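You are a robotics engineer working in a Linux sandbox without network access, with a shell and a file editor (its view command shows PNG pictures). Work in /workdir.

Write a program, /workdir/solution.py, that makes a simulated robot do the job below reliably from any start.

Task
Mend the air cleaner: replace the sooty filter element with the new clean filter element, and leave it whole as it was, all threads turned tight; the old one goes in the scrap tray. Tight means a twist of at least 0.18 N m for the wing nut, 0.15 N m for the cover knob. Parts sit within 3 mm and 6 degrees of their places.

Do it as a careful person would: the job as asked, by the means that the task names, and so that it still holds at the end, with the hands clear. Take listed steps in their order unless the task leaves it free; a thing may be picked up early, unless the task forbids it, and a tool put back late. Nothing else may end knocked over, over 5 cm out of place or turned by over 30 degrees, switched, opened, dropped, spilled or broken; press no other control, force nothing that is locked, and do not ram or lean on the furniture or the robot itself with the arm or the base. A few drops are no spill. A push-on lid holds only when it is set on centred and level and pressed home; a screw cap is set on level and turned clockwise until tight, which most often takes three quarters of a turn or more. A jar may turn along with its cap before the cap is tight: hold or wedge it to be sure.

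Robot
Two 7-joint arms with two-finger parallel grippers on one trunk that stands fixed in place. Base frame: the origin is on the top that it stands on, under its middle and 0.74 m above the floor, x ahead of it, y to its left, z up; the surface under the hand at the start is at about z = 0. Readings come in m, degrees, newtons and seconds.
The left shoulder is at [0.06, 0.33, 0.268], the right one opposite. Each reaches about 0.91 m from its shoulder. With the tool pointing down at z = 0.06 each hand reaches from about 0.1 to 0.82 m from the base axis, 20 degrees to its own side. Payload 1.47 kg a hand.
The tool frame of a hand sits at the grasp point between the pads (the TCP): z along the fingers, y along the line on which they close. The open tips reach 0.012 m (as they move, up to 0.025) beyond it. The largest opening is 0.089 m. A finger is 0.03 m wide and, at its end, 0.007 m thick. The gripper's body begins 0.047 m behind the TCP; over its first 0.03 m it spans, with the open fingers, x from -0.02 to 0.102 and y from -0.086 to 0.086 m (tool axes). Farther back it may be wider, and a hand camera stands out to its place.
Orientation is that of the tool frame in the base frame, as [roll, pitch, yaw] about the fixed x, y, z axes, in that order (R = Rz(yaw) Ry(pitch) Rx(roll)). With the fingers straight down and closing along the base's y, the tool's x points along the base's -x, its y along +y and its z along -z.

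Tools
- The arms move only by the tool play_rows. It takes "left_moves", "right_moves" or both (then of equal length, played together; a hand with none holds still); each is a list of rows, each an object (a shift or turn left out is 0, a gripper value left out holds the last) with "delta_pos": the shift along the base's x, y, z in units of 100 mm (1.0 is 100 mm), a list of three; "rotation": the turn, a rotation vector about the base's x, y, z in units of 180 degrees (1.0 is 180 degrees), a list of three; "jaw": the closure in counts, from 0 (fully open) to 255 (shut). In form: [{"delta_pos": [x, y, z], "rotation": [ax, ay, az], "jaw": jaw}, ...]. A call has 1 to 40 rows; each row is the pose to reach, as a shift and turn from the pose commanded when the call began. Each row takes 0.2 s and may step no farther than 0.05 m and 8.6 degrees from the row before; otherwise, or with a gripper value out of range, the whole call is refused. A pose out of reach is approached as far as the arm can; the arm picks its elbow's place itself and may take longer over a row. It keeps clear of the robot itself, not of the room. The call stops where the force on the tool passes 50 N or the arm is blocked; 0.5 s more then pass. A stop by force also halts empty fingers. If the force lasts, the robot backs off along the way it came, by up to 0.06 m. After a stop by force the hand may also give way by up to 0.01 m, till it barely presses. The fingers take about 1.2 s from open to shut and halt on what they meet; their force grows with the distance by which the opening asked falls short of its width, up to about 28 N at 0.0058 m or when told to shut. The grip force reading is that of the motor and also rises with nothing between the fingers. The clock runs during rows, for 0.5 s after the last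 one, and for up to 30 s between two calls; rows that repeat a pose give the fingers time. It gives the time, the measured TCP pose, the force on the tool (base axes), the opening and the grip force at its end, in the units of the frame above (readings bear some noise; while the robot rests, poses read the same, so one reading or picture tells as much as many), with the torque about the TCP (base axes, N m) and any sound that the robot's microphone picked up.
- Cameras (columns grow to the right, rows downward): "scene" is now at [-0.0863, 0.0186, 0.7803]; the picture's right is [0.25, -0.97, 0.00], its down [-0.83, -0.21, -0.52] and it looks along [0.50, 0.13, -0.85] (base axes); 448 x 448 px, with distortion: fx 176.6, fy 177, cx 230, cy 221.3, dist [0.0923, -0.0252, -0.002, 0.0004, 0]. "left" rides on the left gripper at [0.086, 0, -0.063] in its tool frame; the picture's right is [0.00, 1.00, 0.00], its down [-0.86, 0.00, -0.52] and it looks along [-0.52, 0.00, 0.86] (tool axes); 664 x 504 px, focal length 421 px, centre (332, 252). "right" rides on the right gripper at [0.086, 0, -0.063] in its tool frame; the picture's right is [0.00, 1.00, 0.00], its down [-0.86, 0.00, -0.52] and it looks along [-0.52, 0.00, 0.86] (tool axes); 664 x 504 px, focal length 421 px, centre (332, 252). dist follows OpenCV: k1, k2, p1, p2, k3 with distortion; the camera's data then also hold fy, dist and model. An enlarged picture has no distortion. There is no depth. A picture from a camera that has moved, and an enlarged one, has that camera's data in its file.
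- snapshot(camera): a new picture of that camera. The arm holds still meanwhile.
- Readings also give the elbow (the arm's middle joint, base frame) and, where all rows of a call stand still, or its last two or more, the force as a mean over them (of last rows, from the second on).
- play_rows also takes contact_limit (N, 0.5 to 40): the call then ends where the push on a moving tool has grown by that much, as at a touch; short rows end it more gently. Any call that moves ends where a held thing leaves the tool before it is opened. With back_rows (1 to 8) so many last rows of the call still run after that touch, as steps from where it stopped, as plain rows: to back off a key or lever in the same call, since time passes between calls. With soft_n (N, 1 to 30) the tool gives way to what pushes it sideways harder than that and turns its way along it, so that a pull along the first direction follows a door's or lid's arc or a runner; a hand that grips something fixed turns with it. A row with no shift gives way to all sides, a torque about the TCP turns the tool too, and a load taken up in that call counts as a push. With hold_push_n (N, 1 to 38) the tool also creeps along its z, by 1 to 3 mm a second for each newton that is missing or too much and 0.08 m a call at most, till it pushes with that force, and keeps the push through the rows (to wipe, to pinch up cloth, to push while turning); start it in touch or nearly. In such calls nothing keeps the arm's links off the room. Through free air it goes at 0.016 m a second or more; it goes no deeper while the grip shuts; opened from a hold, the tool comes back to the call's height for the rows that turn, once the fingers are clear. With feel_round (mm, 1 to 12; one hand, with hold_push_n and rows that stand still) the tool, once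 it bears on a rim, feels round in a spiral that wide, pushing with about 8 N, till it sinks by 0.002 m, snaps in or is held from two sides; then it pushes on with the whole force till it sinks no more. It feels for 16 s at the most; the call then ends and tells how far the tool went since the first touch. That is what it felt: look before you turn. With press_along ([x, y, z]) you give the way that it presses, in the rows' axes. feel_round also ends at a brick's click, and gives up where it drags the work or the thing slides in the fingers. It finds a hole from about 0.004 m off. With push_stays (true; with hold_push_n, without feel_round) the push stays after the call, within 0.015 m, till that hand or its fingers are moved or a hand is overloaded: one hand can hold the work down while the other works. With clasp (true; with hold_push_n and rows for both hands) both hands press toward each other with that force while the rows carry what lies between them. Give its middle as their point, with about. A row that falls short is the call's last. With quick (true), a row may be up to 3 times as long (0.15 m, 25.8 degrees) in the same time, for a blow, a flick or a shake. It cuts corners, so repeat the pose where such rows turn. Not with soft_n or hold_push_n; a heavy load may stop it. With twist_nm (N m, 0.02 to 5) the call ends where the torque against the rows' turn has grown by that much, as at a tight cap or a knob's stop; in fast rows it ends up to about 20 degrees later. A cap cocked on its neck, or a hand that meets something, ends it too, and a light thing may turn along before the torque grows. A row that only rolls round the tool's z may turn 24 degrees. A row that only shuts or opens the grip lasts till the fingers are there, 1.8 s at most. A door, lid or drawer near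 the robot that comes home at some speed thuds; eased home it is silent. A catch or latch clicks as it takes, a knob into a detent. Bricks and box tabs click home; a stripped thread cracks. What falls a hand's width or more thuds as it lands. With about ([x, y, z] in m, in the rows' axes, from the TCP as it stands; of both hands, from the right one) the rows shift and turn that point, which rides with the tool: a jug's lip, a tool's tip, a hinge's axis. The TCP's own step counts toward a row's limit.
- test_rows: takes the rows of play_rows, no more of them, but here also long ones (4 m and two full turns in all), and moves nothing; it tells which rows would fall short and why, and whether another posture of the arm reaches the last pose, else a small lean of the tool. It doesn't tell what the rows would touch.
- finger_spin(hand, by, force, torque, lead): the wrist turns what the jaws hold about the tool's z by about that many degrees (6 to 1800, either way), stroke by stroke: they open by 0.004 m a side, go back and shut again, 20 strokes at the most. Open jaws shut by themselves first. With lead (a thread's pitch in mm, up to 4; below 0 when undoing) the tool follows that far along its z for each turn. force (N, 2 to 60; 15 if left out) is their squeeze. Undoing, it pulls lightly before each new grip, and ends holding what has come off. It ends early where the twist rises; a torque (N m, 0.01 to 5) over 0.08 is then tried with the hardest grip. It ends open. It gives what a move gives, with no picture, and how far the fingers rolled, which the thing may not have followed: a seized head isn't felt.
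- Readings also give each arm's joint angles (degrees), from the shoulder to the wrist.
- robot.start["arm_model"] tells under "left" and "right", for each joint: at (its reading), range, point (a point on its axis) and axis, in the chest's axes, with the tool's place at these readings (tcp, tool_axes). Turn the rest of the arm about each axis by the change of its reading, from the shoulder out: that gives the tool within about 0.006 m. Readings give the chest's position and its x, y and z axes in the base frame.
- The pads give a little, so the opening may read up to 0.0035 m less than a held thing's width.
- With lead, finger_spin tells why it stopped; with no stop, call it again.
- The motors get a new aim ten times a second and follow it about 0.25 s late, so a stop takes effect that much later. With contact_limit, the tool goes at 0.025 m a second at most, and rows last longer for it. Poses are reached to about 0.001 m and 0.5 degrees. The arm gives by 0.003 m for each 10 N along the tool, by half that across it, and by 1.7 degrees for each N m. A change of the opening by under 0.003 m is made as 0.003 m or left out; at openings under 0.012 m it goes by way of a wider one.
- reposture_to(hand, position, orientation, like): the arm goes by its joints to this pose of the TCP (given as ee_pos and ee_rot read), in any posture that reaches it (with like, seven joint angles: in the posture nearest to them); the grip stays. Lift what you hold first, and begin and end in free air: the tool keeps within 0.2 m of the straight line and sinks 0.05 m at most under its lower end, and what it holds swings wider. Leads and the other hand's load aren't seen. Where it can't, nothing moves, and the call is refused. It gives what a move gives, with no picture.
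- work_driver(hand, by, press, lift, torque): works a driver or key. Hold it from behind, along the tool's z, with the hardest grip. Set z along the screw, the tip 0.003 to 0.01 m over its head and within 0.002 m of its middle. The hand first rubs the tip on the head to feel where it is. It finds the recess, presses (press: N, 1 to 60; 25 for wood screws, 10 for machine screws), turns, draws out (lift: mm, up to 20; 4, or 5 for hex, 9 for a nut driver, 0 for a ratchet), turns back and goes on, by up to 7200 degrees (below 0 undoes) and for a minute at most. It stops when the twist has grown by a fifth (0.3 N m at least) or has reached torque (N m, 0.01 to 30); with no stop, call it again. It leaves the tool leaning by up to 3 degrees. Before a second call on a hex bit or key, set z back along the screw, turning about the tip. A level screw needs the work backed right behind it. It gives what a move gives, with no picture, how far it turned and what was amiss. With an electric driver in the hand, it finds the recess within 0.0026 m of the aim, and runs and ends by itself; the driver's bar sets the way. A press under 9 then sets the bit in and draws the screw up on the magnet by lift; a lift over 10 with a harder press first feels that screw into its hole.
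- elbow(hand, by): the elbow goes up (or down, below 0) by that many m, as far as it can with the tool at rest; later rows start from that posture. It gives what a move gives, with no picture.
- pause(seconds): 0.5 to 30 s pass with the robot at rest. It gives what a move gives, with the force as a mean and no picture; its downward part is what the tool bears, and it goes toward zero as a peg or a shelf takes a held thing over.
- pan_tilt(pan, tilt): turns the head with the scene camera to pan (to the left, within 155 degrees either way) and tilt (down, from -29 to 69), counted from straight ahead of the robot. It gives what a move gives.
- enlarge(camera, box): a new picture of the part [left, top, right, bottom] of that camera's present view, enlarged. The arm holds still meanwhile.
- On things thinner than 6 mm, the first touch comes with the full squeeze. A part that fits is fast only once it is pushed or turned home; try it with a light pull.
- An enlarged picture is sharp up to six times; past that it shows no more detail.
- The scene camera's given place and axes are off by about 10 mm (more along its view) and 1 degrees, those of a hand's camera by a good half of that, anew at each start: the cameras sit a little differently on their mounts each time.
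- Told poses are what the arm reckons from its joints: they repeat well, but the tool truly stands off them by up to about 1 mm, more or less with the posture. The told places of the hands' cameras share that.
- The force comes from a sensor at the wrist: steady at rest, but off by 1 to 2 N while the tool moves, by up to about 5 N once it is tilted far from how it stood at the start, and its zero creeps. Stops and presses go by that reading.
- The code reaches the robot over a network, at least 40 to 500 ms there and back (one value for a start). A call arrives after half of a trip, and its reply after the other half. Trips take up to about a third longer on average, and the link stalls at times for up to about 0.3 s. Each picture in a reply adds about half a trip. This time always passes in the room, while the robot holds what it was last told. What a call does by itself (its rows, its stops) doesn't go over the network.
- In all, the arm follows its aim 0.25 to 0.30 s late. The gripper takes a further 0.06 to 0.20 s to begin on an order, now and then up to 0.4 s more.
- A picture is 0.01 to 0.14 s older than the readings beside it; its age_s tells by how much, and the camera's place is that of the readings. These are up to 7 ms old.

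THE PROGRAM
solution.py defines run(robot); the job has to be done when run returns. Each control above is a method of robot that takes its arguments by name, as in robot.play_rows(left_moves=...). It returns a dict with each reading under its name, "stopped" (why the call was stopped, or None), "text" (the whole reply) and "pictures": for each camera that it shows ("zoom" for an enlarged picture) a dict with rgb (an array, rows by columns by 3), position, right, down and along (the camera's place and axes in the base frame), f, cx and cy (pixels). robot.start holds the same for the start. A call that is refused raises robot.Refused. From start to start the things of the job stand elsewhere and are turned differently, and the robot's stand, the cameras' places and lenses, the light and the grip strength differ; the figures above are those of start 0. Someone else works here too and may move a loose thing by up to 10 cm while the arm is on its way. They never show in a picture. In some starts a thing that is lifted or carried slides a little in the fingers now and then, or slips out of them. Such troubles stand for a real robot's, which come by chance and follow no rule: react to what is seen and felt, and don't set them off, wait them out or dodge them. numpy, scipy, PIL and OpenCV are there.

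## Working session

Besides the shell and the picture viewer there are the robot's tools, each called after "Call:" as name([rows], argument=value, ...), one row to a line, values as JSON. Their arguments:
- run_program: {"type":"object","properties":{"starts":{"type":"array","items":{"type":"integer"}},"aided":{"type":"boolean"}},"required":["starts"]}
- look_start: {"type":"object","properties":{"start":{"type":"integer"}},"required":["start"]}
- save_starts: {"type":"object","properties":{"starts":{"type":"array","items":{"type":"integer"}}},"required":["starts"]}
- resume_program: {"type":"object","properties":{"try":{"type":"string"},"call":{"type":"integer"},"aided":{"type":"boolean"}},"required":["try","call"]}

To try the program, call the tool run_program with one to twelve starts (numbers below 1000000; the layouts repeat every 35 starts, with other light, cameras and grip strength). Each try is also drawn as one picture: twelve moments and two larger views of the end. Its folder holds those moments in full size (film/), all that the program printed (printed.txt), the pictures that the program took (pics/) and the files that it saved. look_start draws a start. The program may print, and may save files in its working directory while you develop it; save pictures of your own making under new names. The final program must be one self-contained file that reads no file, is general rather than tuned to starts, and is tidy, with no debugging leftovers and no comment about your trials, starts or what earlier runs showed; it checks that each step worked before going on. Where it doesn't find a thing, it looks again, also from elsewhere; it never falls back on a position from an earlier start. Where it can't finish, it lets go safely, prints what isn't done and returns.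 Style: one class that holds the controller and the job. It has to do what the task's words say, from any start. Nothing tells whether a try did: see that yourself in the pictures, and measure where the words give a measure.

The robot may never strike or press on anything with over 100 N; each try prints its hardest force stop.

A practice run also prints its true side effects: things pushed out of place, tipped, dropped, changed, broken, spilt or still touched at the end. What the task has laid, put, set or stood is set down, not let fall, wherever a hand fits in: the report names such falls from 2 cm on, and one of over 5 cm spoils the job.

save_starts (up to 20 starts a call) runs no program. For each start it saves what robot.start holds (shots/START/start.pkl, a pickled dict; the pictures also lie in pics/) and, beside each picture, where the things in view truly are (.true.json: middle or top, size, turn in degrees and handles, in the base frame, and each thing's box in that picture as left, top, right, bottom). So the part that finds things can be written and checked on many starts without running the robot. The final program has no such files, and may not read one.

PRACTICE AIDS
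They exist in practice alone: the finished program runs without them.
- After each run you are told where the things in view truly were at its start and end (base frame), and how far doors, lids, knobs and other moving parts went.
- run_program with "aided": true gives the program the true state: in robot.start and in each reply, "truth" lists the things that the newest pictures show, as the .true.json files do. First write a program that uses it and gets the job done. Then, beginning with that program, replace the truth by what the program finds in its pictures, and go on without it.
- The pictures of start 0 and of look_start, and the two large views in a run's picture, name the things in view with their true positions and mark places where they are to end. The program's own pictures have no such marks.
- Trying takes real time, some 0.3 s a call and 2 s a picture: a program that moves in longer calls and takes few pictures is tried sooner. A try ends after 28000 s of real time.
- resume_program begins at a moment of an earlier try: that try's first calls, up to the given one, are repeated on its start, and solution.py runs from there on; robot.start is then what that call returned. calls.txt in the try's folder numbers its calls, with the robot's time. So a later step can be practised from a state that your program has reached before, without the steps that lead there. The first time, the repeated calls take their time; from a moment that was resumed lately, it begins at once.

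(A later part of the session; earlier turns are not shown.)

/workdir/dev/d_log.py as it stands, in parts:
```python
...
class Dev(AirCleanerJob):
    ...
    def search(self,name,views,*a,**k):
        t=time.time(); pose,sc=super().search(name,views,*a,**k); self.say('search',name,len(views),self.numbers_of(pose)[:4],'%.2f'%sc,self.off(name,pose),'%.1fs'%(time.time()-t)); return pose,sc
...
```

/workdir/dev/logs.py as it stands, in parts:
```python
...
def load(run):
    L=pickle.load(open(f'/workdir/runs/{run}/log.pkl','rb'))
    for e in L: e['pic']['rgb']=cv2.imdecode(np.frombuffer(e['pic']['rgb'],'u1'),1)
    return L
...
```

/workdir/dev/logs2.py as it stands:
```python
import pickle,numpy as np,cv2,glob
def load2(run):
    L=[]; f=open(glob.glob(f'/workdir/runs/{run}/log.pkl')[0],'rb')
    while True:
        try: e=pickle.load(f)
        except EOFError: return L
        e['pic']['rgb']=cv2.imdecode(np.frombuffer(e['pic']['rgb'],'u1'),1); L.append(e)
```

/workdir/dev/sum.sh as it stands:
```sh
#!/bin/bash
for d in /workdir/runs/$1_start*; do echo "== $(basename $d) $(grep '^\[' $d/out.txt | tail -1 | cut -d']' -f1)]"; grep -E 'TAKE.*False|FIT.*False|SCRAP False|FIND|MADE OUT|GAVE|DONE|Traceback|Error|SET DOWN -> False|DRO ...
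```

Call:
run_program(starts=[34,18,25,9,22,1,12,14,26,8,2,33], aided=true)

```text
start 34: the program ran to its end; ended at 842 s after 401 calls; force stops 0; side effects: cleaner element on the floor; picture: runs/034_start34/film.png
truly, at the start (base frame, m): clean filter element middle [0.008, 0.086, 0.024], turned 1.0 degrees; filter cover middle [0.15, -0.13, 0.123], turned -90.0 degrees; cover knob middle [0.15, -0.13, 0.176], turned -90.0 degrees; scrap tray top [0.183, 0.092, 0.004], turned 118.0 degrees; air cleaner leaflet middle [0.46, -0.193, 0.133], turned -91.0 degrees; scrap tray middle [0.183, 0.092, 0.013], turned 118.0 degrees
truly, at the end (base frame, m): foam sleeve middle [0.451, -0.51, 0.021], turned -180.0 degrees; filter plate middle [0.289, -0.47, 0.007], turned -180.0 degrees; filter cover middle [0.359, 0.15, 0.045], turned -135.0 degrees; wing nut middle [0.279, -0.17, 0.01], turned -89.0 degrees; cover knob middle [0.28, -0.069, 0.009], turned -15.0 degrees; sooty filter element middle [0.15, -0.13, 0.102], turned -90.0 degrees; scrap tray top [0.183, 0.092, 0.004], turned 118.0 degrees

start 18: the program ran to its end; ended at 1462 s after 725 calls; force stops 0; side effects: cleaner knob on the floor; picture: runs/034_start18/film.png
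truly, at the start (base frame, m): clean filter element middle [0.197, -0.313, 0.024], turned -22.0 degrees; filter cover middle [0.05, -0.17, 0.123], turned 90.0 degrees; cover knob middle [0.05, -0.17, 0.176], turned 90.0 degrees
truly, at the end (base frame, m): filter cover middle [0.049, -0.171, 0.123], turned 90.0 degrees; sooty filter element middle [0.031, -0.566, 0.028], turned -109.0 degrees; scrap tray top [0.032, -0.567, 0.004], turned 71.0 degrees

start 25: the program ran to its end; ended at 2150 s after 942 calls; force stops 0; side effects: none; picture: runs/034_start25/film.png
truly, at the start (base frame, m): clean filter element middle [0.2, -0.281, 0.024], turned 75.0 degrees; filter cover middle [0.05, -0.17, 0.123], turned 90.0 degrees; cover knob middle [0.05, -0.17, 0.176], turned 90.0 degrees; scrap tray top [0.072, -0.523, 0.004], turned 92.0 degrees
truly, at the end (base frame, m): filter cover middle [0.05, -0.17, 0.123], turned 90.0 degrees; cover knob middle [0.18, 0.014, 0.016], turned -180.0 degrees; sooty filter element middle [0.073, -0.528, 0.028], turned -88.0 degrees; scrap tray top [0.072, -0.523, 0.004], turned 92.0 degrees

start 9: the program ran to its end; ended at 1189 s after 652 calls; force stops 0; side effects: none; picture: runs/034_start9/film.png
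truly, at the start (base frame, m): clean filter element middle [0.145, -0.162, 0.024], turned 173.0 degrees; filter cover middle [0.05, 0.13, 0.123], turned 90.0 degrees; cover knob middle [0.05, 0.13, 0.176], turned 90.0 degrees; scrap tray top [0.177, -0.016, 0.004], turned -40.0 degrees
truly, at the end (base frame, m): foam sleeve middle [0.051, 0.13, 0.103], turned -90.0 degrees; filter plate middle [0.05, 0.129, 0.132], turned 90.0 degrees; wing nut middle [0.05, 0.13, 0.149], turned 91.0 degrees; cover knob middle [0.0, -0.12, 0.009], turned 120.0 degrees; sooty filter element middle [0.179, -0.017, 0.028], turned -41.0 degrees; scrap tray top [0.177, -0.016, 0.004], turned -40.0 degrees

start 22: the program ran to its end; ended at 1647 s after 789 calls; force stops 0; side effects: none; picture: runs/034_start22/film.png
truly, at the start (base frame, m): clean filter element middle [0.483, 0.021, 0.024], turned 57.0 degrees; filter cover middle [0.4, 0.18, 0.123], turned 90.0 degrees; cover knob middle [0.4, 0.18, 0.176], turned 90.0 degrees; scrap tray top [0.3, -0.217, 0.004], turned 88.0 degrees; air cleaner leaflet middle [0.228, 0.148, 0.133], turned 93.0 degrees
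truly, at the end (base frame, m): filter cover middle [0.4, 0.181, 0.123], turned -90.0 degrees; cover knob middle [0.341, 0.031, 0.012], turned -83.0 degrees; sooty filter element middle [0.317, -0.202, 0.028], turned 89.0 degrees; scrap tray top [0.3, -0.217, 0.004], turned 88.0 degrees

start 1: the program ran to its end; ended at 2091 s after 1068 calls; force stops 0; side effects: none; picture: runs/034_start1/film.png
truly, at the start (base frame, m): clean filter element middle [-0.007, 0.479, 0.024], turned 141.0 degrees; filter cover middle [0.15, 0.17, 0.123], turned -90.0 degrees; cover knob middle [0.15, 0.17, 0.176], turned -90.0 degrees; scrap tray top [0.287, 0.541, 0.004], turned -105.0 degrees; scrap tray middle [0.287, 0.541, 0.013], turned -105.0 degrees
truly, at the end (base frame, m): filter cover middle [0.151, 0.169, 0.123], turned -90.0 degrees; cover knob middle [0.225, 0.226, 0.009], turned -16.0 degrees; sooty filter element middle [0.287, 0.543, 0.028], turned -105.0 degrees; scrap tray top [0.287, 0.541, 0.004], turned -105.0 degrees

start 12: the program ran to its end; ended at 2319 s after 1134 calls; force stops 0; side effects: none; picture: runs/034_start12/film.png
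truly, at the start (base frame, m): clean filter element middle [0.197, -0.324, 0.024], turned 79.0 degrees; filter cover middle [0.1, -0.12, 0.123], turned 90.0 degrees; cover knob middle [0.1, -0.12, 0.176], turned 90.0 degrees; scrap tray top [0.06, -0.519, 0.004], turned 111.0 degrees
truly, at the end (base frame, m): clean filter element middle [0.1, -0.12, 0.102], turned -90.0 degrees; foam sleeve middle [0.099, -0.121, 0.103], turned 89.0 degrees; filter cover middle [0.1, -0.12, 0.123], turned 90.0 degrees; wing nut middle [0.1, -0.12, 0.149], turned -114.0 degrees; cover knob middle [0.1, -0.12, 0.176], turned -65.0 degrees; sooty filter element middle [0.062, -0.525, 0.028], turned -69.0 degrees; scrap tray top [0.061, -0.52, 0.004], turned 111.0 degrees

start 14: the program ran to its end; ended at 1135 s after 597 calls; force stops 0; side effects: cleaner leaflet is still touched; picture: runs/034_start14/film.png
truly, at the start (base frame, m): clean filter element middle [0.229, 0.226, 0.024], turned 134.0 degrees; filter cover middle [0.085, 0.085, 0.123], turned -135.0 degrees; cover knob middle [0.085, 0.085, 0.176], turned -135.0 degrees; scrap tray top [0.42, 0.299, 0.004], turned -159.0 degrees; air cleaner leaflet middle [0.238, -0.101, 0.133], turned -125.0 degrees
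truly, at the end (base frame, m): clean filter element middle [0.23, 0.227, 0.024], turned 135.0 degrees; foam sleeve middle [-0.281, -0.101, 0.021], turned -90.0 degrees; filter plate middle [-0.24, -0.23, 0.007], turned 179.0 degrees; filter cover middle [0.481, 0.129, 0.045], turned 180.0 degrees; wing nut middle [-0.07, 0.181, 0.01], turned 0.0 degrees; cover knob middle [-0.15, -0.16, 0.009], turned 29.0 degrees; sooty filter element middle [-0.006, -0.485, 0.023], turned -4.0 degrees; scrap tray top [0.42, 0.299, 0.004], turned -159.0 degrees; air cleaner leaflet middle [0.236, -0.106, 0.134], turned -123.0 degrees

start 26: the program ran to its end; ended at 1048 s after 595 calls; force stops 0; side effects: none; picture: runs/034_start26/film.png
truly, at the start (base frame, m): clean filter element middle [0.378, 0.006, 0.024], turned 2.0 degrees; filter cover middle [0.35, 0.13, 0.123], turned 90.0 degrees; cover knob middle [0.35, 0.13, 0.176], turned 90.0 degrees; scrap tray top [0.44, -0.171, 0.004], turned -73.0 degrees; air cleaner leaflet middle [0.182, 0.006, 0.133], turned 90.0 degrees; scrap tray middle [0.44, -0.171, 0.013], turned -73.0 degrees
truly, at the end (base frame, m): clean filter element middle [0.35, 0.129, 0.102], turned 90.0 degrees; foam sleeve middle [0.349, 0.128, 0.103], turned 90.0 degrees; filter plate middle [0.394, 0.228, 0.007], turned 100.0 degrees; filter cover middle [0.352, 0.334, 0.045], turned 140.0 degrees; wing nut middle [0.48, 0.221, 0.01], turned -46.0 degrees; cover knob middle [0.481, 0.129, 0.009], turned -118.0 degrees; sooty filter element middle [0.441, -0.172, 0.028], turned -73.0 degrees; scrap tray top [0.441, -0.171, 0.004], turned -73.0 degrees

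start 8: the program ran to its end; ended at 1848 s after 805 calls; force stops 0; side effects: cleaner sooty was dropped, not set down; picture: runs/034_start8/film.png
truly, at the start (base frame, m): clean filter element middle [0.241, 0.204, 0.024], turned 78.0 degrees; filter cover middle [0.1, 0.18, 0.123], turned 90.0 degrees; cover knob middle [0.1, 0.18, 0.176], turned 90.0 degrees; scrap tray top [0.193, -0.094, 0.004], turned -127.0 degrees; scrap tray middle [0.193, -0.094, 0.013], turned -127.0 degrees
truly, at the end (base frame, m): filter cover middle [0.099, 0.18, 0.123], turned 90.0 degrees; cover knob middle [0.1, 0.18, 0.176], turned 73.0 degrees; sooty filter element middle [0.194, -0.093, 0.028], turned -127.0 degrees; scrap tray top [0.194, -0.094, 0.004], turned -127.0 degrees

start 2: the program ran to its end; ended at 1427 s after 686 calls; force stops 0; side effects: none; picture: runs/034_start2/film.png
truly, at the start (base frame, m): clean filter element middle [0.019, 0.183, 0.024], turned -140.0 degrees; filter cover middle [0.15, -0.03, 0.123], turned -90.0 degrees; cover knob middle [0.15, -0.03, 0.176], turned -90.0 degrees; air cleaner leaflet middle [0.415, -0.012, 0.133], turned -79.0 degrees; scrap tray middle [0.219, 0.359, 0.013], turned -94.0 degrees
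truly, at the end (base frame, m): filter cover middle [0.151, -0.03, 0.123], turned -90.0 degrees; cover knob middle [0.15, -0.03, 0.176], turned 56.0 degrees; sooty filter element middle [0.221, 0.356, 0.028], turned 112.0 degrees; scrap tray top [0.22, 0.359, 0.004], turned -93.0 degrees

start 33: the program ran to its end; ended at 1489 s after 747 calls; force stops 0; side effects: none; picture: runs/034_start33/film.png
truly, at the start (base frame, m): clean filter element middle [0.513, -0.066, 0.024], turned 20.0 degrees; filter cover middle [0.4, 0.08, 0.123], turned 90.0 degrees; cover knob middle [0.4, 0.08, 0.176], turned 90.0 degrees; scrap tray top [0.454, -0.316, 0.004], turned 117.0 degrees; air cleaner leaflet middle [0.194, -0.044, 0.133], turned 92.0 degrees
truly, at the end (base frame, m): filter cover middle [0.4, 0.081, 0.123], turned 90.0 degrees; cover knob middle [0.4, 0.08, 0.176], turned -99.0 degrees; sooty filter element middle [0.455, -0.319, 0.028], turned 118.0 degrees; scrap tray top [0.454, -0.316, 0.004], turned 117.0 degrees
```

```bash
cd /workdir; dev/sum.sh 034
```

```text
== 034_start1 [1068 2091 2675]
106 DROPPED knob [0.1497 0.0365 0.2395];109 FIND knob;127 ~tilt 0 merit 0.00 TRUE [0.169, -0.177, 0.009] tilt 180;154 ~tilt 0 merit 0.80 TRUE [0.169, -0.177, 0.009] tilt 180;317 DROPPED sleeve [0.104 0.1295 0.3128];320 FIND sleeve;333 ~tilt 90 merit 0.79 TRUE [-0.016, 0.115, 0.028] tilt 90;358 FIND sleeve;369 ~tilt 0 merit 1.05 TRUE [0.129, 0.627, 0.021] tilt 0;483 DROPPED plate [ 0.2707 -0.1908 0.2422];486 FIND plate;497 ~tilt 0 merit 1.04 TRUE [0.275, -0.189, 0.007] tilt 0;594 DROPPED cover [ 0.1405 -0.1101 0.1717];597 FIND cover;610 ~tilt 91 merit 0.79 TRUE [0.099, -0.088, 0.036] tilt 91;622 DROPPED cover [ 0.0625 -0.0665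 0.282 ];625 FIND cover;638 ~tilt 0 merit 0.92 TRUE [0.146, -0.127, 0.045] tilt 0;656 FIT cover False;683 FIT knob False;697 FIND knob;708 ~tilt 0 merit 0.71 TRUE [0.149, 0.008, 0.009] tilt 180;708 FIT knob False;1037 FIND knob;1051 ~tilt 0 merit 0.90 TRUE [0.225, 0.226, 0.009] tilt 0;1051 FIND knob;1064 ~tilt 0 merit 0.85 TRUE [0.225, 0.226, 0.009] tilt 0;1064 DRAG knob;GAVE UP the knob lies where no hand can get at it;

== 034_start12 [1134 2318 3289]
174 TAKE right knob False;210 DROPPED cover [ 0.0996 -0.12 0.2552];213 FIND cover;224 ~tilt 6 merit 0.73 TRUE [0.1, -0.121, 0.132] tilt 6;335 DROPPED plate [ 0.0991 -0.1203 0.2143];338 FIND plate;349 ~tilt 0 merit 0.88 TRUE [0.1, -0.12, 0.133] tilt 0;359 DROPPED plate [ 0.0994 -0.1204 0.2326];362 FIND plate;373 ~tilt 0 merit 0.96 TRUE [0.1, -0.119, 0.133] tilt 0;406 DROPPED sleeve [ 0.0996 -0.1187 0.241 ];409 FIND sleeve;420 ~tilt 0 merit 1.01 TRUE [0.1, -0.12, 0.103] tilt 0;488 DROPPED old element [ 0.181 -0.2689 0.3402];491 FIND old element;506 ~tilt 5 merit 0.87 TRUE [0.168, -0.241, 0.027] tilt 5;566 TAKE right old element False;570 FIND old element;582 ~tilt 153 merit 0.37 TRUE [0.266, 0.15, 0.024] tilt 0;593 ~tilt 0 merit 0.83 TRUE [0.266, 0.15, 0.024] tilt 0;604 DROPPED old element [0.2614 0.1472 0.2872];607 FIND old element;618 ~tilt 99 merit 0.32 TRUE [0.266, 0.147, 0.024] tilt 0;631 ~tilt 0 merit 0.00 TRUE [0.266, 0.147, 0.024] tilt 0;654 ~tilt 1 merit 0.85 TRUE [0.266, 0.147, 0.024] tilt 0;691 DROPPED new element [ 0.1866 -0.5075 0.2662];694 FIND new element;705 ~tilt 0 merit 0.91 TRUE [0.243, -0.517, 0.024] tilt 0;743 DROPPED sleeve [ 0.1003 -0.1204 0.2604];746 FIND sleeve;757 ~tilt 90 merit 0.77 TRUE [0.234, -0.123, 0.028] tilt 90;778 FIND sleeve;789 ~tilt 0 merit 1.03 TRUE [0.266, -0.128, 0.021] tilt 0;789 FIT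 sleeve False;852 FIND nut;863 ~tilt 98 merit 0.49 TRUE [0.22, -0.054, 0.007] tilt 96;884 FIND nut;895 ~tilt 92 merit 0.49 TRUE [0.221, -0.11, 0.007] tilt 9

== 034_start14 [597 1135 1963]
130 DROPPED cover [0.2428 0.1023 0.3038];133 FIND cover;144 ~tilt 2 merit 0.81 TRUE [0.233, 0.127, 0.047] tilt 2;253 DROPPED plate [0.0842 0.0845 0.2243];256 FIND plate;267 ~tilt 0 merit 0.65 TRUE [0.085, 0.085, 0.133] tilt 0;342 FIND old element;365 ~tilt 0 merit 0.00 None;390 ~tilt 99 merit 0.72 TRUE [0.443, 0.294, 0.027] tilt 99;409 SET DOWN -> False;409 SCRAP False;423 FIND old element;438 ~tilt 107 merit 0.44 TRUE [0.025, -0.545, 0.023] tilt 99;438 SCRAP False;443 FIND old element;455 ~tilt 98 merit 0.73 TRUE [0.025, -0.545, 0.023] tilt 99;468 DROPPED old element [ 0.0314 -0.5477 0.0993];471 FIND old element;488 ~tilt 98 merit 0.76 TRUE [0.025, -0.542, 0.023] tilt 99;503 FIND old element;515 ~tilt 98 merit 0.67 TRUE [0.017, -0.545, 0.023] tilt 99;539 FIND old element;558 ~tilt 93 merit 0.42 TRUE [-0.006, -0.485, 0.023] tilt 99;558 SCRAP False;564 FIND old element;582 ~tilt 98 merit 0.72 TRUE [-0.006, -0.485, 0.023] tilt 99;597 TAKE right old element False;GAVE UP the old element could not be taken;

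== 034_start18 [725 1462 2150]
220 DROPPED nut [ 0.0497 -0.1695 0.2406];223 FIND nut;235 ~tilt 27 merit 0.07 None;242 ~tilt 0 merit 0.66 TRUE [0.05, -0.17, 0.153] tilt 0;342 DROPPED new element [ 0.2133 -0.3202 0.1393];345 FIND new element;358 ~tilt 0 merit 0.78 TRUE [0.195, -0.315, 0.024] tilt 0;395 DROPPED old element [ 0.0502 -0.1701 0.268 ];398 FIND old element;412 ~tilt 0 merit 0.89 TRUE [0.05, -0.17, 0.102] tilt 0;613 DROPPED knob [ 0.1805 -0.079 0.1072];616 FIND knob;632 ~tilt 0 merit 0.00 TRUE [0.793, 0.096, -0.728] tilt 47;673 ~tilt 0 merit 0.00 TRUE [0.793, 0.096, -0.728] tilt 47;698 ~tilt 0 merit 0.00 TRUE [0.793, 0.096, -0.728] tilt 47;722 ~tilt 0 merit 0.00 TRUE [0.793, 0.096, -0.728] tilt 47;GAVE UP the knob is not to be found;

== 034_start2 [686 1427 2043]
128 DROPPED cover [ 0.1499 -0.0294 0.2471];131 FIND cover;142 ~tilt 0 merit 0.90 TRUE [0.15, -0.031, 0.123] tilt 0;252 DROPPED plate [ 0.3328 -0.2872 0.2429];255 FIND plate;266 ~tilt 0 merit 1.05 TRUE [0.279, -0.214, 0.007] tilt 0;327 DROPPED old element [0.2178 0.36 0.2786];330 FIND old element;353 ~tilt 24 merit 0.76 TRUE [0.204, 0.299, 0.045] tilt 23;378 SCRAP False;489 DROPPED nut [ 0.2704 -0.159 0.1082];492 FIND nut;503 ~tilt 0 merit 0.78 TRUE [0.271, -0.161, 0.01] tilt 0;521 FIT nut False;529 FIT nut False;616 FIT cover False;682 FIT knob True;DONE;

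== 034_start22 [789 1647 2232]
101 DROPPED knob [ 0.43 -0.1199 0.239 ];104 FIND knob;120 ~tilt 0 merit 0.64 TRUE [0.398, 0.079, 0.009] tilt 180;155 DROPPED cover [0.3999 0.1794 0.2463];158 FIND cover;169 ~tilt 3 merit 0.51 TRUE [0.4, 0.178, 0.128] tilt 3;305 DROPPED sleeve [0.3992 0.18 0.2505];308 FIND sleeve;319 ~tilt 0 merit 1.05 TRUE [0.4, 0.18, 0.103] tilt 0;431 TAKE right plate False;434 FIND plate;445 ~tilt 0 merit 1.05 TRUE [0.48, -0.379, 0.007] tilt 0;566 FIT knob False;580 FIT knob False;590 DROPPED knob [ 0.4086 -0.0656 0.1072];593 FIND knob;604 ~tilt 0 merit 0.74 TRUE [0.425, -0.069, 0.009] tilt 180;625 DROPPED knob [0.4053 0.1391 0.2398];628 FIND knob;639 ~tilt 0 merit 0.00 TRUE [0.341, 0.031, 0.012] tilt 50;651 ~tilt 52 merit 0.77 TRUE [0.341, 0.031, 0.012] tilt 50;651 FIND knob;663 ~tilt 130 merit 0.51 TRUE [0.341, 0.031, 0.012] tilt 50;663 DRAG knob;688 FIND knob;700 ~tilt 133 merit 0.30 TRUE [0.341, 0.031, 0.012] tilt 47;732 ~tilt 0 merit 0.00 TRUE [0.341, 0.031, 0.012] tilt 47;762 ~tilt 0 merit 0.00 TRUE [0.341, 0.031, 0.012] tilt 47;785 ~tilt 0 merit 0.00 TRUE [0.341, 0.031, 0.012] tilt 47;GAVE UP the knob is not to be found;

== 034_start25 [937 2150 2906]
273 DROPPED sleeve [ 0.0488 -0.1697 0.2407];276 FIND sleeve;290 ~tilt 0 merit 0.89 TRUE [0.05, -0.171, 0.103] tilt 0;357 DROPPED new element [ 0.2 -0.2803 0.1362];360 FIND new element;375 ~tilt 0 merit 0.96 TRUE [0.2, -0.28, 0.024] tilt 0;539 DROPPED nut [0.0896 0.1606 0.1089];542 FIND nut;556 ~tilt 0 merit 0.79 TRUE [0.09, 0.162, 0.01] tilt 0;637 DROPPED cover [ 0.0487 -0.1699 0.304 ];640 FIND cover;652 ~tilt 0 merit 0.00 TRUE [0.198, 0.261, 0.036] tilt 91;681 ~tilt 90 merit 0.69 TRUE [0.198, 0.261, 0.036] tilt 91;712 FIND cover;723 ~tilt 0 merit 0.95 TRUE [0.173, 0.046, 0.045] tilt 0;750 FIT cover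 False;799 TAKE right knob False;802 FIND knob;814 ~tilt 179 merit 0.59 TRUE [0.227, -0.029, 0.009] tilt 0;837 FIND knob;849 ~tilt 0 merit 0.00 TRUE [0.18, 0.014, 0.016] tilt 90;860 ~tilt 0 merit 0.00 TRUE [0.18, 0.014, 0.016] tilt 90;885 ~tilt 0 merit 0.00 TRUE [0.18, 0.014, 0.016] tilt 90;910 ~tilt 0 merit 0.00 TRUE [0.18, 0.014, 0.016] tilt 90;934 ~tilt 0 merit 0.00 TRUE [0.18, 0.014, 0.016] tilt 90;GAVE UP the knob is not to be found;

== 034_start26 [595 1048 1574]
353 DROPPED sleeve [0.2791 0.4887 0.2611];356 FIND sleeve;367 ~tilt 0 merit 1.07 TRUE [0.281, 0.489, 0.021] tilt 0;402 DROPPED plate [0.35 0.1303 0.2427];405 FIND plate;416 ~tilt 74 merit 0.15 TRUE [0.394, 0.228, 0.007] tilt 180;428 ~tilt 0 merit 0.62 TRUE [0.394, 0.228, 0.007] tilt 180;444 TAKE left plate False;457 TAKE left plate False;472 TAKE left plate False;507 TAKE right plate False;520 TAKE right plate False;543 TAKE left plate False;556 TAKE left plate False;576 TAKE right plate False;589 TAKE right plate False;GAVE UP the plate could not be taken;

== 034_start33 [745 1489 2120]
205 DROPPED nut [0.5296 0.0691 0.0965];208 FIND nut;219 ~tilt 0 merit 0.74 TRUE [0.526, 0.077, 0.01] tilt 0;322 DROPPED new element [ 0.514 -0.0674 0.1268];325 FIND new element;336 ~tilt 0 merit 0.98 TRUE [0.513, -0.066, 0.024] tilt 0;397 DROPPED plate [ 0.3682 -0.0945 0.2419];400 FIND plate;411 ~tilt 0 merit 1.05 TRUE [0.349, -0.187, 0.007] tilt 0;505 DROPPED cover [0.2394 0.2907 0.304 ];508 FIND cover;547 ~tilt 0 merit 0.95 TRUE [0.155, 0.228, 0.045] tilt 0;547 FIND cover;561 ~tilt 0 merit 0.92 TRUE [0.155, 0.228, 0.045] tilt 0;561 DRAG cover;587 FIND cover;598 ~tilt 0 merit 0.92 TRUE [0.216, 0.278, 0.045] tilt 0;643 DROPPED knob [0.401 0.0803 0.2393];646 FIND knob;657 ~tilt 0 merit 0.00 TRUE [0.352, -0.324, 0.009] tilt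 0;683 ~tilt 0 merit 0.94 TRUE [0.352, -0.324, 0.009] tilt 0;742 FIT knob True;DONE;

== 034_start34 [401 842 1269]
224 DROPPED plate [ 0.2897 -0.4709 0.2427];227 FIND plate;238 ~tilt 0 merit 1.05 TRUE [0.257, -0.386, 0.007] tilt 0;251 DROPPED plate [ 0.29 -0.4706 0.2411];254 FIND plate;265 ~tilt 0 merit 1.05 TRUE [0.282, -0.452, 0.007] tilt 0;336 FIND new element;368 ~tilt 0 merit 0.00 TRUE [0.115, -0.008, -0.717] tilt 99;GAVE UP the new element is not to be found;

== 034_start8 [805 1847 2603]
171 TAKE left knob False;381 DROPPED old element [ 0.1914 -0.0943 0.2697];384 FIND old element;399 ~tilt 0 merit 0.94 TRUE [0.187, -0.101, 0.028] tilt 0;435 TAKE left new element False;440 FIND new element;451 ~tilt 0 merit 0.92 TRUE [0.199, 0.166, 0.024] tilt 0;463 DROPPED new element [0.1989 0.1659 0.1163];466 FIND new element;477 ~tilt 0 merit 0.89 TRUE [0.199, 0.166, 0.024] tilt 0;584 FIT nut False;593 FIT nut False;617 DROPPED nut [0.2199 0.549 0.1088];620 FIND nut;631 ~tilt 0 merit 0.72 TRUE [0.219, 0.548, 0.01] tilt 0;727 DROPPED knob [0.1999 0.0613 0.1077];730 FIND knob;741 ~tilt 0 merit 1.00 TRUE [0.2, 0.061, 0.009] tilt 0;802 FIT knob True;DONE;

== 034_start9 [640 1189 1914]
122 DROPPED knob [ 0.0002 -0.1197 0.2993];125 FIND knob;137 ~tilt 0 merit 0.90 TRUE [-0.001, -0.123, 0.009] tilt 0;173 DROPPED cover [0.0496 0.1298 0.2471];176 FIND cover;188 ~tilt 0 merit 0.86 TRUE [0.05, 0.13, 0.123] tilt 0;434 TAKE left plate False;438 FIND plate;454 ~tilt 0 merit 1.05 TRUE [-0.071, -0.126, 0.007] tilt 0;494 DROPPED nut [0.2304 0.1196 0.2402];497 FIND nut;508 ~tilt 0 merit 0.78 TRUE [0.23, 0.121, 0.01] tilt 0;589 DROPPED cover [-0.2741 0.3871 0.3264];592 FIND cover;GAVE UP the cover is not to be found;
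```

```bash
cd /workdir; cat > dev/insp.py <<'E'
"""collect the inspections of some runs into dev/insp.pkl"""
import sys,re,glob,pickle,os; sys.path[:0]=['/workdir','/workdir/dev']
from logs2 import load2
TRUE={'new element':'clean filter element','old element':'sooty filter element','sleeve':'foam sleeve','plate':'filter plate','nut':'wing nut','cover':'filter cover','knob':'cover knob'}
out=pickle.load(open('/workdir/dev/insp.pkl','rb')) if os.path.exists('/workdir/dev/insp.pkl') else []
for pre in sys.argv[1:]:
  for d in sorted(glob.glob(f'/workdir/runs/{pre}_start*')):
    run=os.path.basename(d); L=load2(run); looks=[]; place=None
    if any(c['run']==run for c in out): continue
    for l in open(d+'/out.txt'):
        m=re.search(r'look (\d+)',l)
        if m: looks.append(int(m[1]))
        m=re.search(r'search ([a-z ]+) \d+ \[([^]]*)\]',l)
        if m: place=list(map(float,m[2].split()))
        m=re.search(r'MADE OUT ([a-z ]+) \[',l)
        if m:
            ns=looks[-2:]; t=[t for n in ns for t in (L[n]['truth'] or []) if t['name']==TRUE[m[1]]]
            out.append(dict(run=run,name=m[1],ns=ns,L={n:L[n] for n in ns},truth=t[-1] if t else None,place=place,line=l.strip()))
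pickle.dump(out,open('/workdir/dev/insp.pkl','wb')); print(len(out))
for i,c in enumerate(out): print(i,c['run'],c['ns'],c['line'][c['line'].index('OUT')+4:][:140])
E
python3 dev/insp.py 033 034 | grep -v 'tilt 0 merit [01].[6-90].*tilt 0$'
```

```text
104
1 033_start15 [46, 47] plate [ 0.0591 -0.2471  0.0935] yaw -85 tilt 125 merit 0.12 TRUE [0.116, -0.157, 0.01] yaw 110.0 tilt 163
2 033_start15 [49, 50] plate [ 0.1161 -0.157   0.01  ] yaw -71 tilt 161 merit 0.79 TRUE [0.116, -0.157, 0.01] yaw 110.0 tilt 163
4 033_start4 [27, 28] nut [ 0.3453 -0.2068  0.01  ] yaw 48 tilt 0 merit 0.00 None
7 034_start1 [14, 15] knob [-0.1055 -0.2456  0.01  ] yaw 6 tilt 0 merit 0.00 TRUE [0.169, -0.177, 0.009] yaw 39.0 tilt 180
8 034_start1 [20, 21] knob [ 0.1689 -0.1764  0.01  ] yaw -20 tilt 0 merit 0.80 TRUE [0.169, -0.177, 0.009] yaw 39.0 tilt 180
9 034_start1 [36, 37] sleeve [-0.0158  0.1148  0.0287] yaw -76 tilt 90 merit 0.79 TRUE [-0.016, 0.115, 0.028] yaw -76.0 tilt 90
12 034_start1 [67, 68] cover [ 0.099  -0.0885  0.0364] yaw -135 tilt 91 merit 0.79 TRUE [0.099, -0.088, 0.036] yaw -135.0 tilt 91
14 034_start1 [82, 83] knob [0.1493 0.0082 0.01  ] yaw -32 tilt 0 merit 0.71 TRUE [0.149, 0.008, 0.009] yaw -32.0 tilt 180
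17 034_start12 [21, 22] cover [ 0.1001 -0.1216  0.1321] yaw 90 tilt 6 merit 0.73 TRUE [0.1, -0.121, 0.132] yaw 90.0 tilt 6
21 034_start12 [53, 54] old element [ 0.1685 -0.2417  0.0273] yaw -85 tilt 5 merit 0.87 TRUE [0.168, -0.241, 0.027] yaw 95.0 tilt 5
22 034_start12 [64, 65] old element [0.2599 0.1472 0.0323] yaw 32 tilt 153 merit 0.37 TRUE [0.266, 0.15, 0.024] yaw 40.0 tilt 0
24 034_start12 [71, 72] old element [0.2692 0.1465 0.0302] yaw -149 tilt 99 merit 0.32 TRUE [0.266, 0.147, 0.024] yaw 41.0 tilt 0
26 034_start12 [80, 81] old element [0.2662 0.1468 0.0243] yaw 41 tilt 1 merit 0.85 TRUE [0.266, 0.147, 0.024] yaw 41.0 tilt 0
28 034_start12 [94, 95] sleeve [ 0.2342 -0.1232  0.0285] yaw 90 tilt 90 merit 0.77 TRUE [0.234, -0.123, 0.028] yaw 90.0 tilt 90
30 034_start12 [109, 110] nut [ 0.2204 -0.0539  0.0075] yaw 178 tilt 98 merit 0.49 TRUE [0.22, -0.054, 0.007] yaw 178.0 tilt 96
31 034_start12 [114, 115] nut [ 0.222  -0.1104  0.008 ] yaw -131 tilt 92 merit 0.49 TRUE [0.221, -0.11, 0.007] yaw -132.0 tilt 96
32 034_start12 [119, 120] nut [ 0.2238 -0.113   0.0094] yaw 55 tilt 107 merit 0.51 TRUE [0.223, -0.112, 0.007] yaw -126.0 tilt 96
35 034_start14 [16, 17] cover [0.2335 0.1269 0.0466] yaw -125 tilt 2 merit 0.81 TRUE [0.233, 0.127, 0.047] yaw -125.0 tilt 2
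37 034_start14 [38, 39] old element [0.2302 0.2216 0.024 ] yaw 132 tilt 0 merit 0.00 None
38 034_start14 [44, 45] old element [0.4427 0.2938 0.0272] yaw 57 tilt 99 merit 0.72 TRUE [0.443, 0.294, 0.027] yaw -123.0 tilt 99
39 034_start14 [50, 51] old element [ 0.0259 -0.5449  0.0251] yaw -51 tilt 107 merit 0.44 TRUE [0.025, -0.545, 0.023] yaw -52.0 tilt 99
40 034_start14 [54, 55] old element [ 0.0254 -0.5452  0.0233] yaw -52 tilt 98 merit 0.73 TRUE [0.025, -0.545, 0.023] yaw -52.0 tilt 99
41 034_start14 [58, 59] old element [ 0.0246 -0.5412  0.0236] yaw 127 tilt 98 merit 0.76 TRUE [0.025, -0.542, 0.023] yaw -53.0 tilt 99
42 034_start14 [62, 63] old element [ 0.0173 -0.5447  0.0236] yaw -53 tilt 98 merit 0.67 TRUE [0.017, -0.545, 0.023] yaw -53.0 tilt 99
43 034_start14 [67, 68] old element [-0.0059 -0.4841  0.0253] yaw 176 tilt 93 merit 0.42 TRUE [-0.006, -0.485, 0.023] yaw -4.0 tilt 99
44 034_start14 [71, 72] old element [-0.0056 -0.4845  0.0233] yaw 176 tilt 98 merit 0.72 TRUE [-0.006, -0.485, 0.023] yaw -4.0 tilt 99
45 034_start18 [23, 24] nut [ 0.3174 -0.2689  0.0129] yaw 103 tilt 27 merit 0.07 None
49 034_start18 [69, 70] knob [0.4415 0.2152 0.01  ] yaw 12 tilt 0 merit 0.00 TRUE [0.793, 0.096, -0.728] yaw 112.0 tilt 47
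50 034_start18 [78, 79] knob [0.64  0.235 0.01 ] yaw 6 tilt 0 merit 0.00 TRUE [0.793, 0.096, -0.728] yaw 112.0 tilt 47
51 034_start18 [84, 85] knob [-0.197  0.472  0.01 ] yaw 0 tilt 0 merit 0.00 TRUE [0.793, 0.096, -0.728] yaw 112.0 tilt 47
52 034_start18 [90, 91] knob [-0.371  0.442  0.01 ] yaw 42 tilt 0 merit 0.00 TRUE [0.793, 0.096, -0.728] yaw 112.0 tilt 47
55 034_start2 [37, 38] old element [0.2039 0.2988 0.0448] yaw 111 tilt 24 merit 0.76 TRUE [0.204, 0.299, 0.045] yaw -69.0 tilt 23
57 034_start22 [14, 15] knob [0.3992 0.0768 0.01  ] yaw -3 tilt 0 merit 0.64 TRUE [0.398, 0.079, 0.009] yaw -124.0 tilt 180
58 034_start22 [21, 22] cover [0.3986 0.1786 0.1247] yaw -89 tilt 3 merit 0.51 TRUE [0.4, 0.178, 0.128] yaw 92.0 tilt 3
61 034_start22 [68, 69] knob [ 0.4252 -0.068   0.01  ] yaw -15 tilt 0 merit 0.74 TRUE [0.425, -0.069, 0.009] yaw -75.0 tilt 180
62 034_start22 [74, 75] knob [0.3996 0.1806 0.177 ] yaw 90 tilt 0 merit 0.00 TRUE [0.341, 0.031, 0.012] yaw -90.0 tilt 50
63 034_start22 [77, 78] knob [0.341  0.0306 0.014 ] yaw -5 tilt 52 merit 0.77 TRUE [0.341, 0.031, 0.012] yaw -90.0 tilt 50
64 034_start22 [80, 81] knob [0.3437 0.0269 0.0173] yaw 174 tilt 130 merit 0.51 TRUE [0.341, 0.031, 0.012] yaw -90.0 tilt 50
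65 034_start22 [86, 87] knob [0.3448 0.0288 0.0172] yaw -130 tilt 133 merit 0.30 TRUE [0.341, 0.031, 0.012] yaw -83.0 tilt 47
66 034_start22 [93, 94] knob [0.655 0.619 0.01 ] yaw 6 tilt 0 merit 0.00 TRUE [0.341, 0.031, 0.012] yaw -83.0 tilt 47
67 034_start22 [99, 100] knob [0.709 0.448 0.01 ] yaw 18 tilt 0 merit 0.00 TRUE [0.341, 0.031, 0.012] yaw -83.0 tilt 47
68 034_start22 [103, 104] knob [0.655 0.568 0.01 ] yaw 24 tilt 0 merit 0.00 TRUE [0.341, 0.031, 0.012] yaw -83.0 tilt 47
72 034_start25 [66, 67] cover [ 0.0489 -0.1698  0.1225] yaw 90 tilt 0 merit 0.00 TRUE [0.198, 0.261, 0.036] yaw 66.0 tilt 91
73 034_start25 [73, 74] cover [0.1967 0.2616 0.0362] yaw -113 tilt 90 merit 0.69 TRUE [0.198, 0.261, 0.036] yaw 66.0 tilt 91
75 034_start25 [90, 91] knob [ 0.2263 -0.0283  0.0152] yaw -90 tilt 179 merit 0.59 TRUE [0.227, -0.029, 0.009] yaw -90.0 tilt 0
76 034_start25 [95, 96] knob [0.18  0.018 0.01 ] yaw 0 tilt 0 merit 0.00 TRUE [0.18, 0.014, 0.016] yaw -180.0 tilt 90
77 034_start25 [98, 99] knob [ 0.063 -0.018  0.01 ] yaw 30 tilt 0 merit 0.00 TRUE [0.18, 0.014, 0.016] yaw -180.0 tilt 90
78 034_start25 [104, 105] knob [-0.209  0.436  0.01 ] yaw 6 tilt 0 merit 0.00 TRUE [0.18, 0.014, 0.016] yaw -180.0 tilt 90
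79 034_start25 [110, 111] knob [-0.392  0.448  0.01 ] yaw 12 tilt 0 merit 0.00 TRUE [0.18, 0.014, 0.016] yaw -180.0 tilt 90
80 034_start25 [116, 117] knob [-0.308  0.46   0.01 ] yaw 0 tilt 0 merit 0.00 TRUE [0.18, 0.014, 0.016] yaw -180.0 tilt 90
82 034_start26 [44, 45] plate [0.3504 0.1062 0.1741] yaw 136 tilt 74 merit 0.15 TRUE [0.394, 0.228, 0.007] yaw 100.0 tilt 180
83 034_start26 [47, 48] plate [0.3943 0.228  0.0165] yaw 100 tilt 0 merit 0.62 TRUE [0.394, 0.228, 0.007] yaw 100.0 tilt 180
94 034_start34 [42, 43] new element [-0.15   -0.5227  0.024 ] yaw 24 tilt 0 merit 0.00 TRUE [0.115, -0.008, -0.717] yaw -14.0 tilt 99
```

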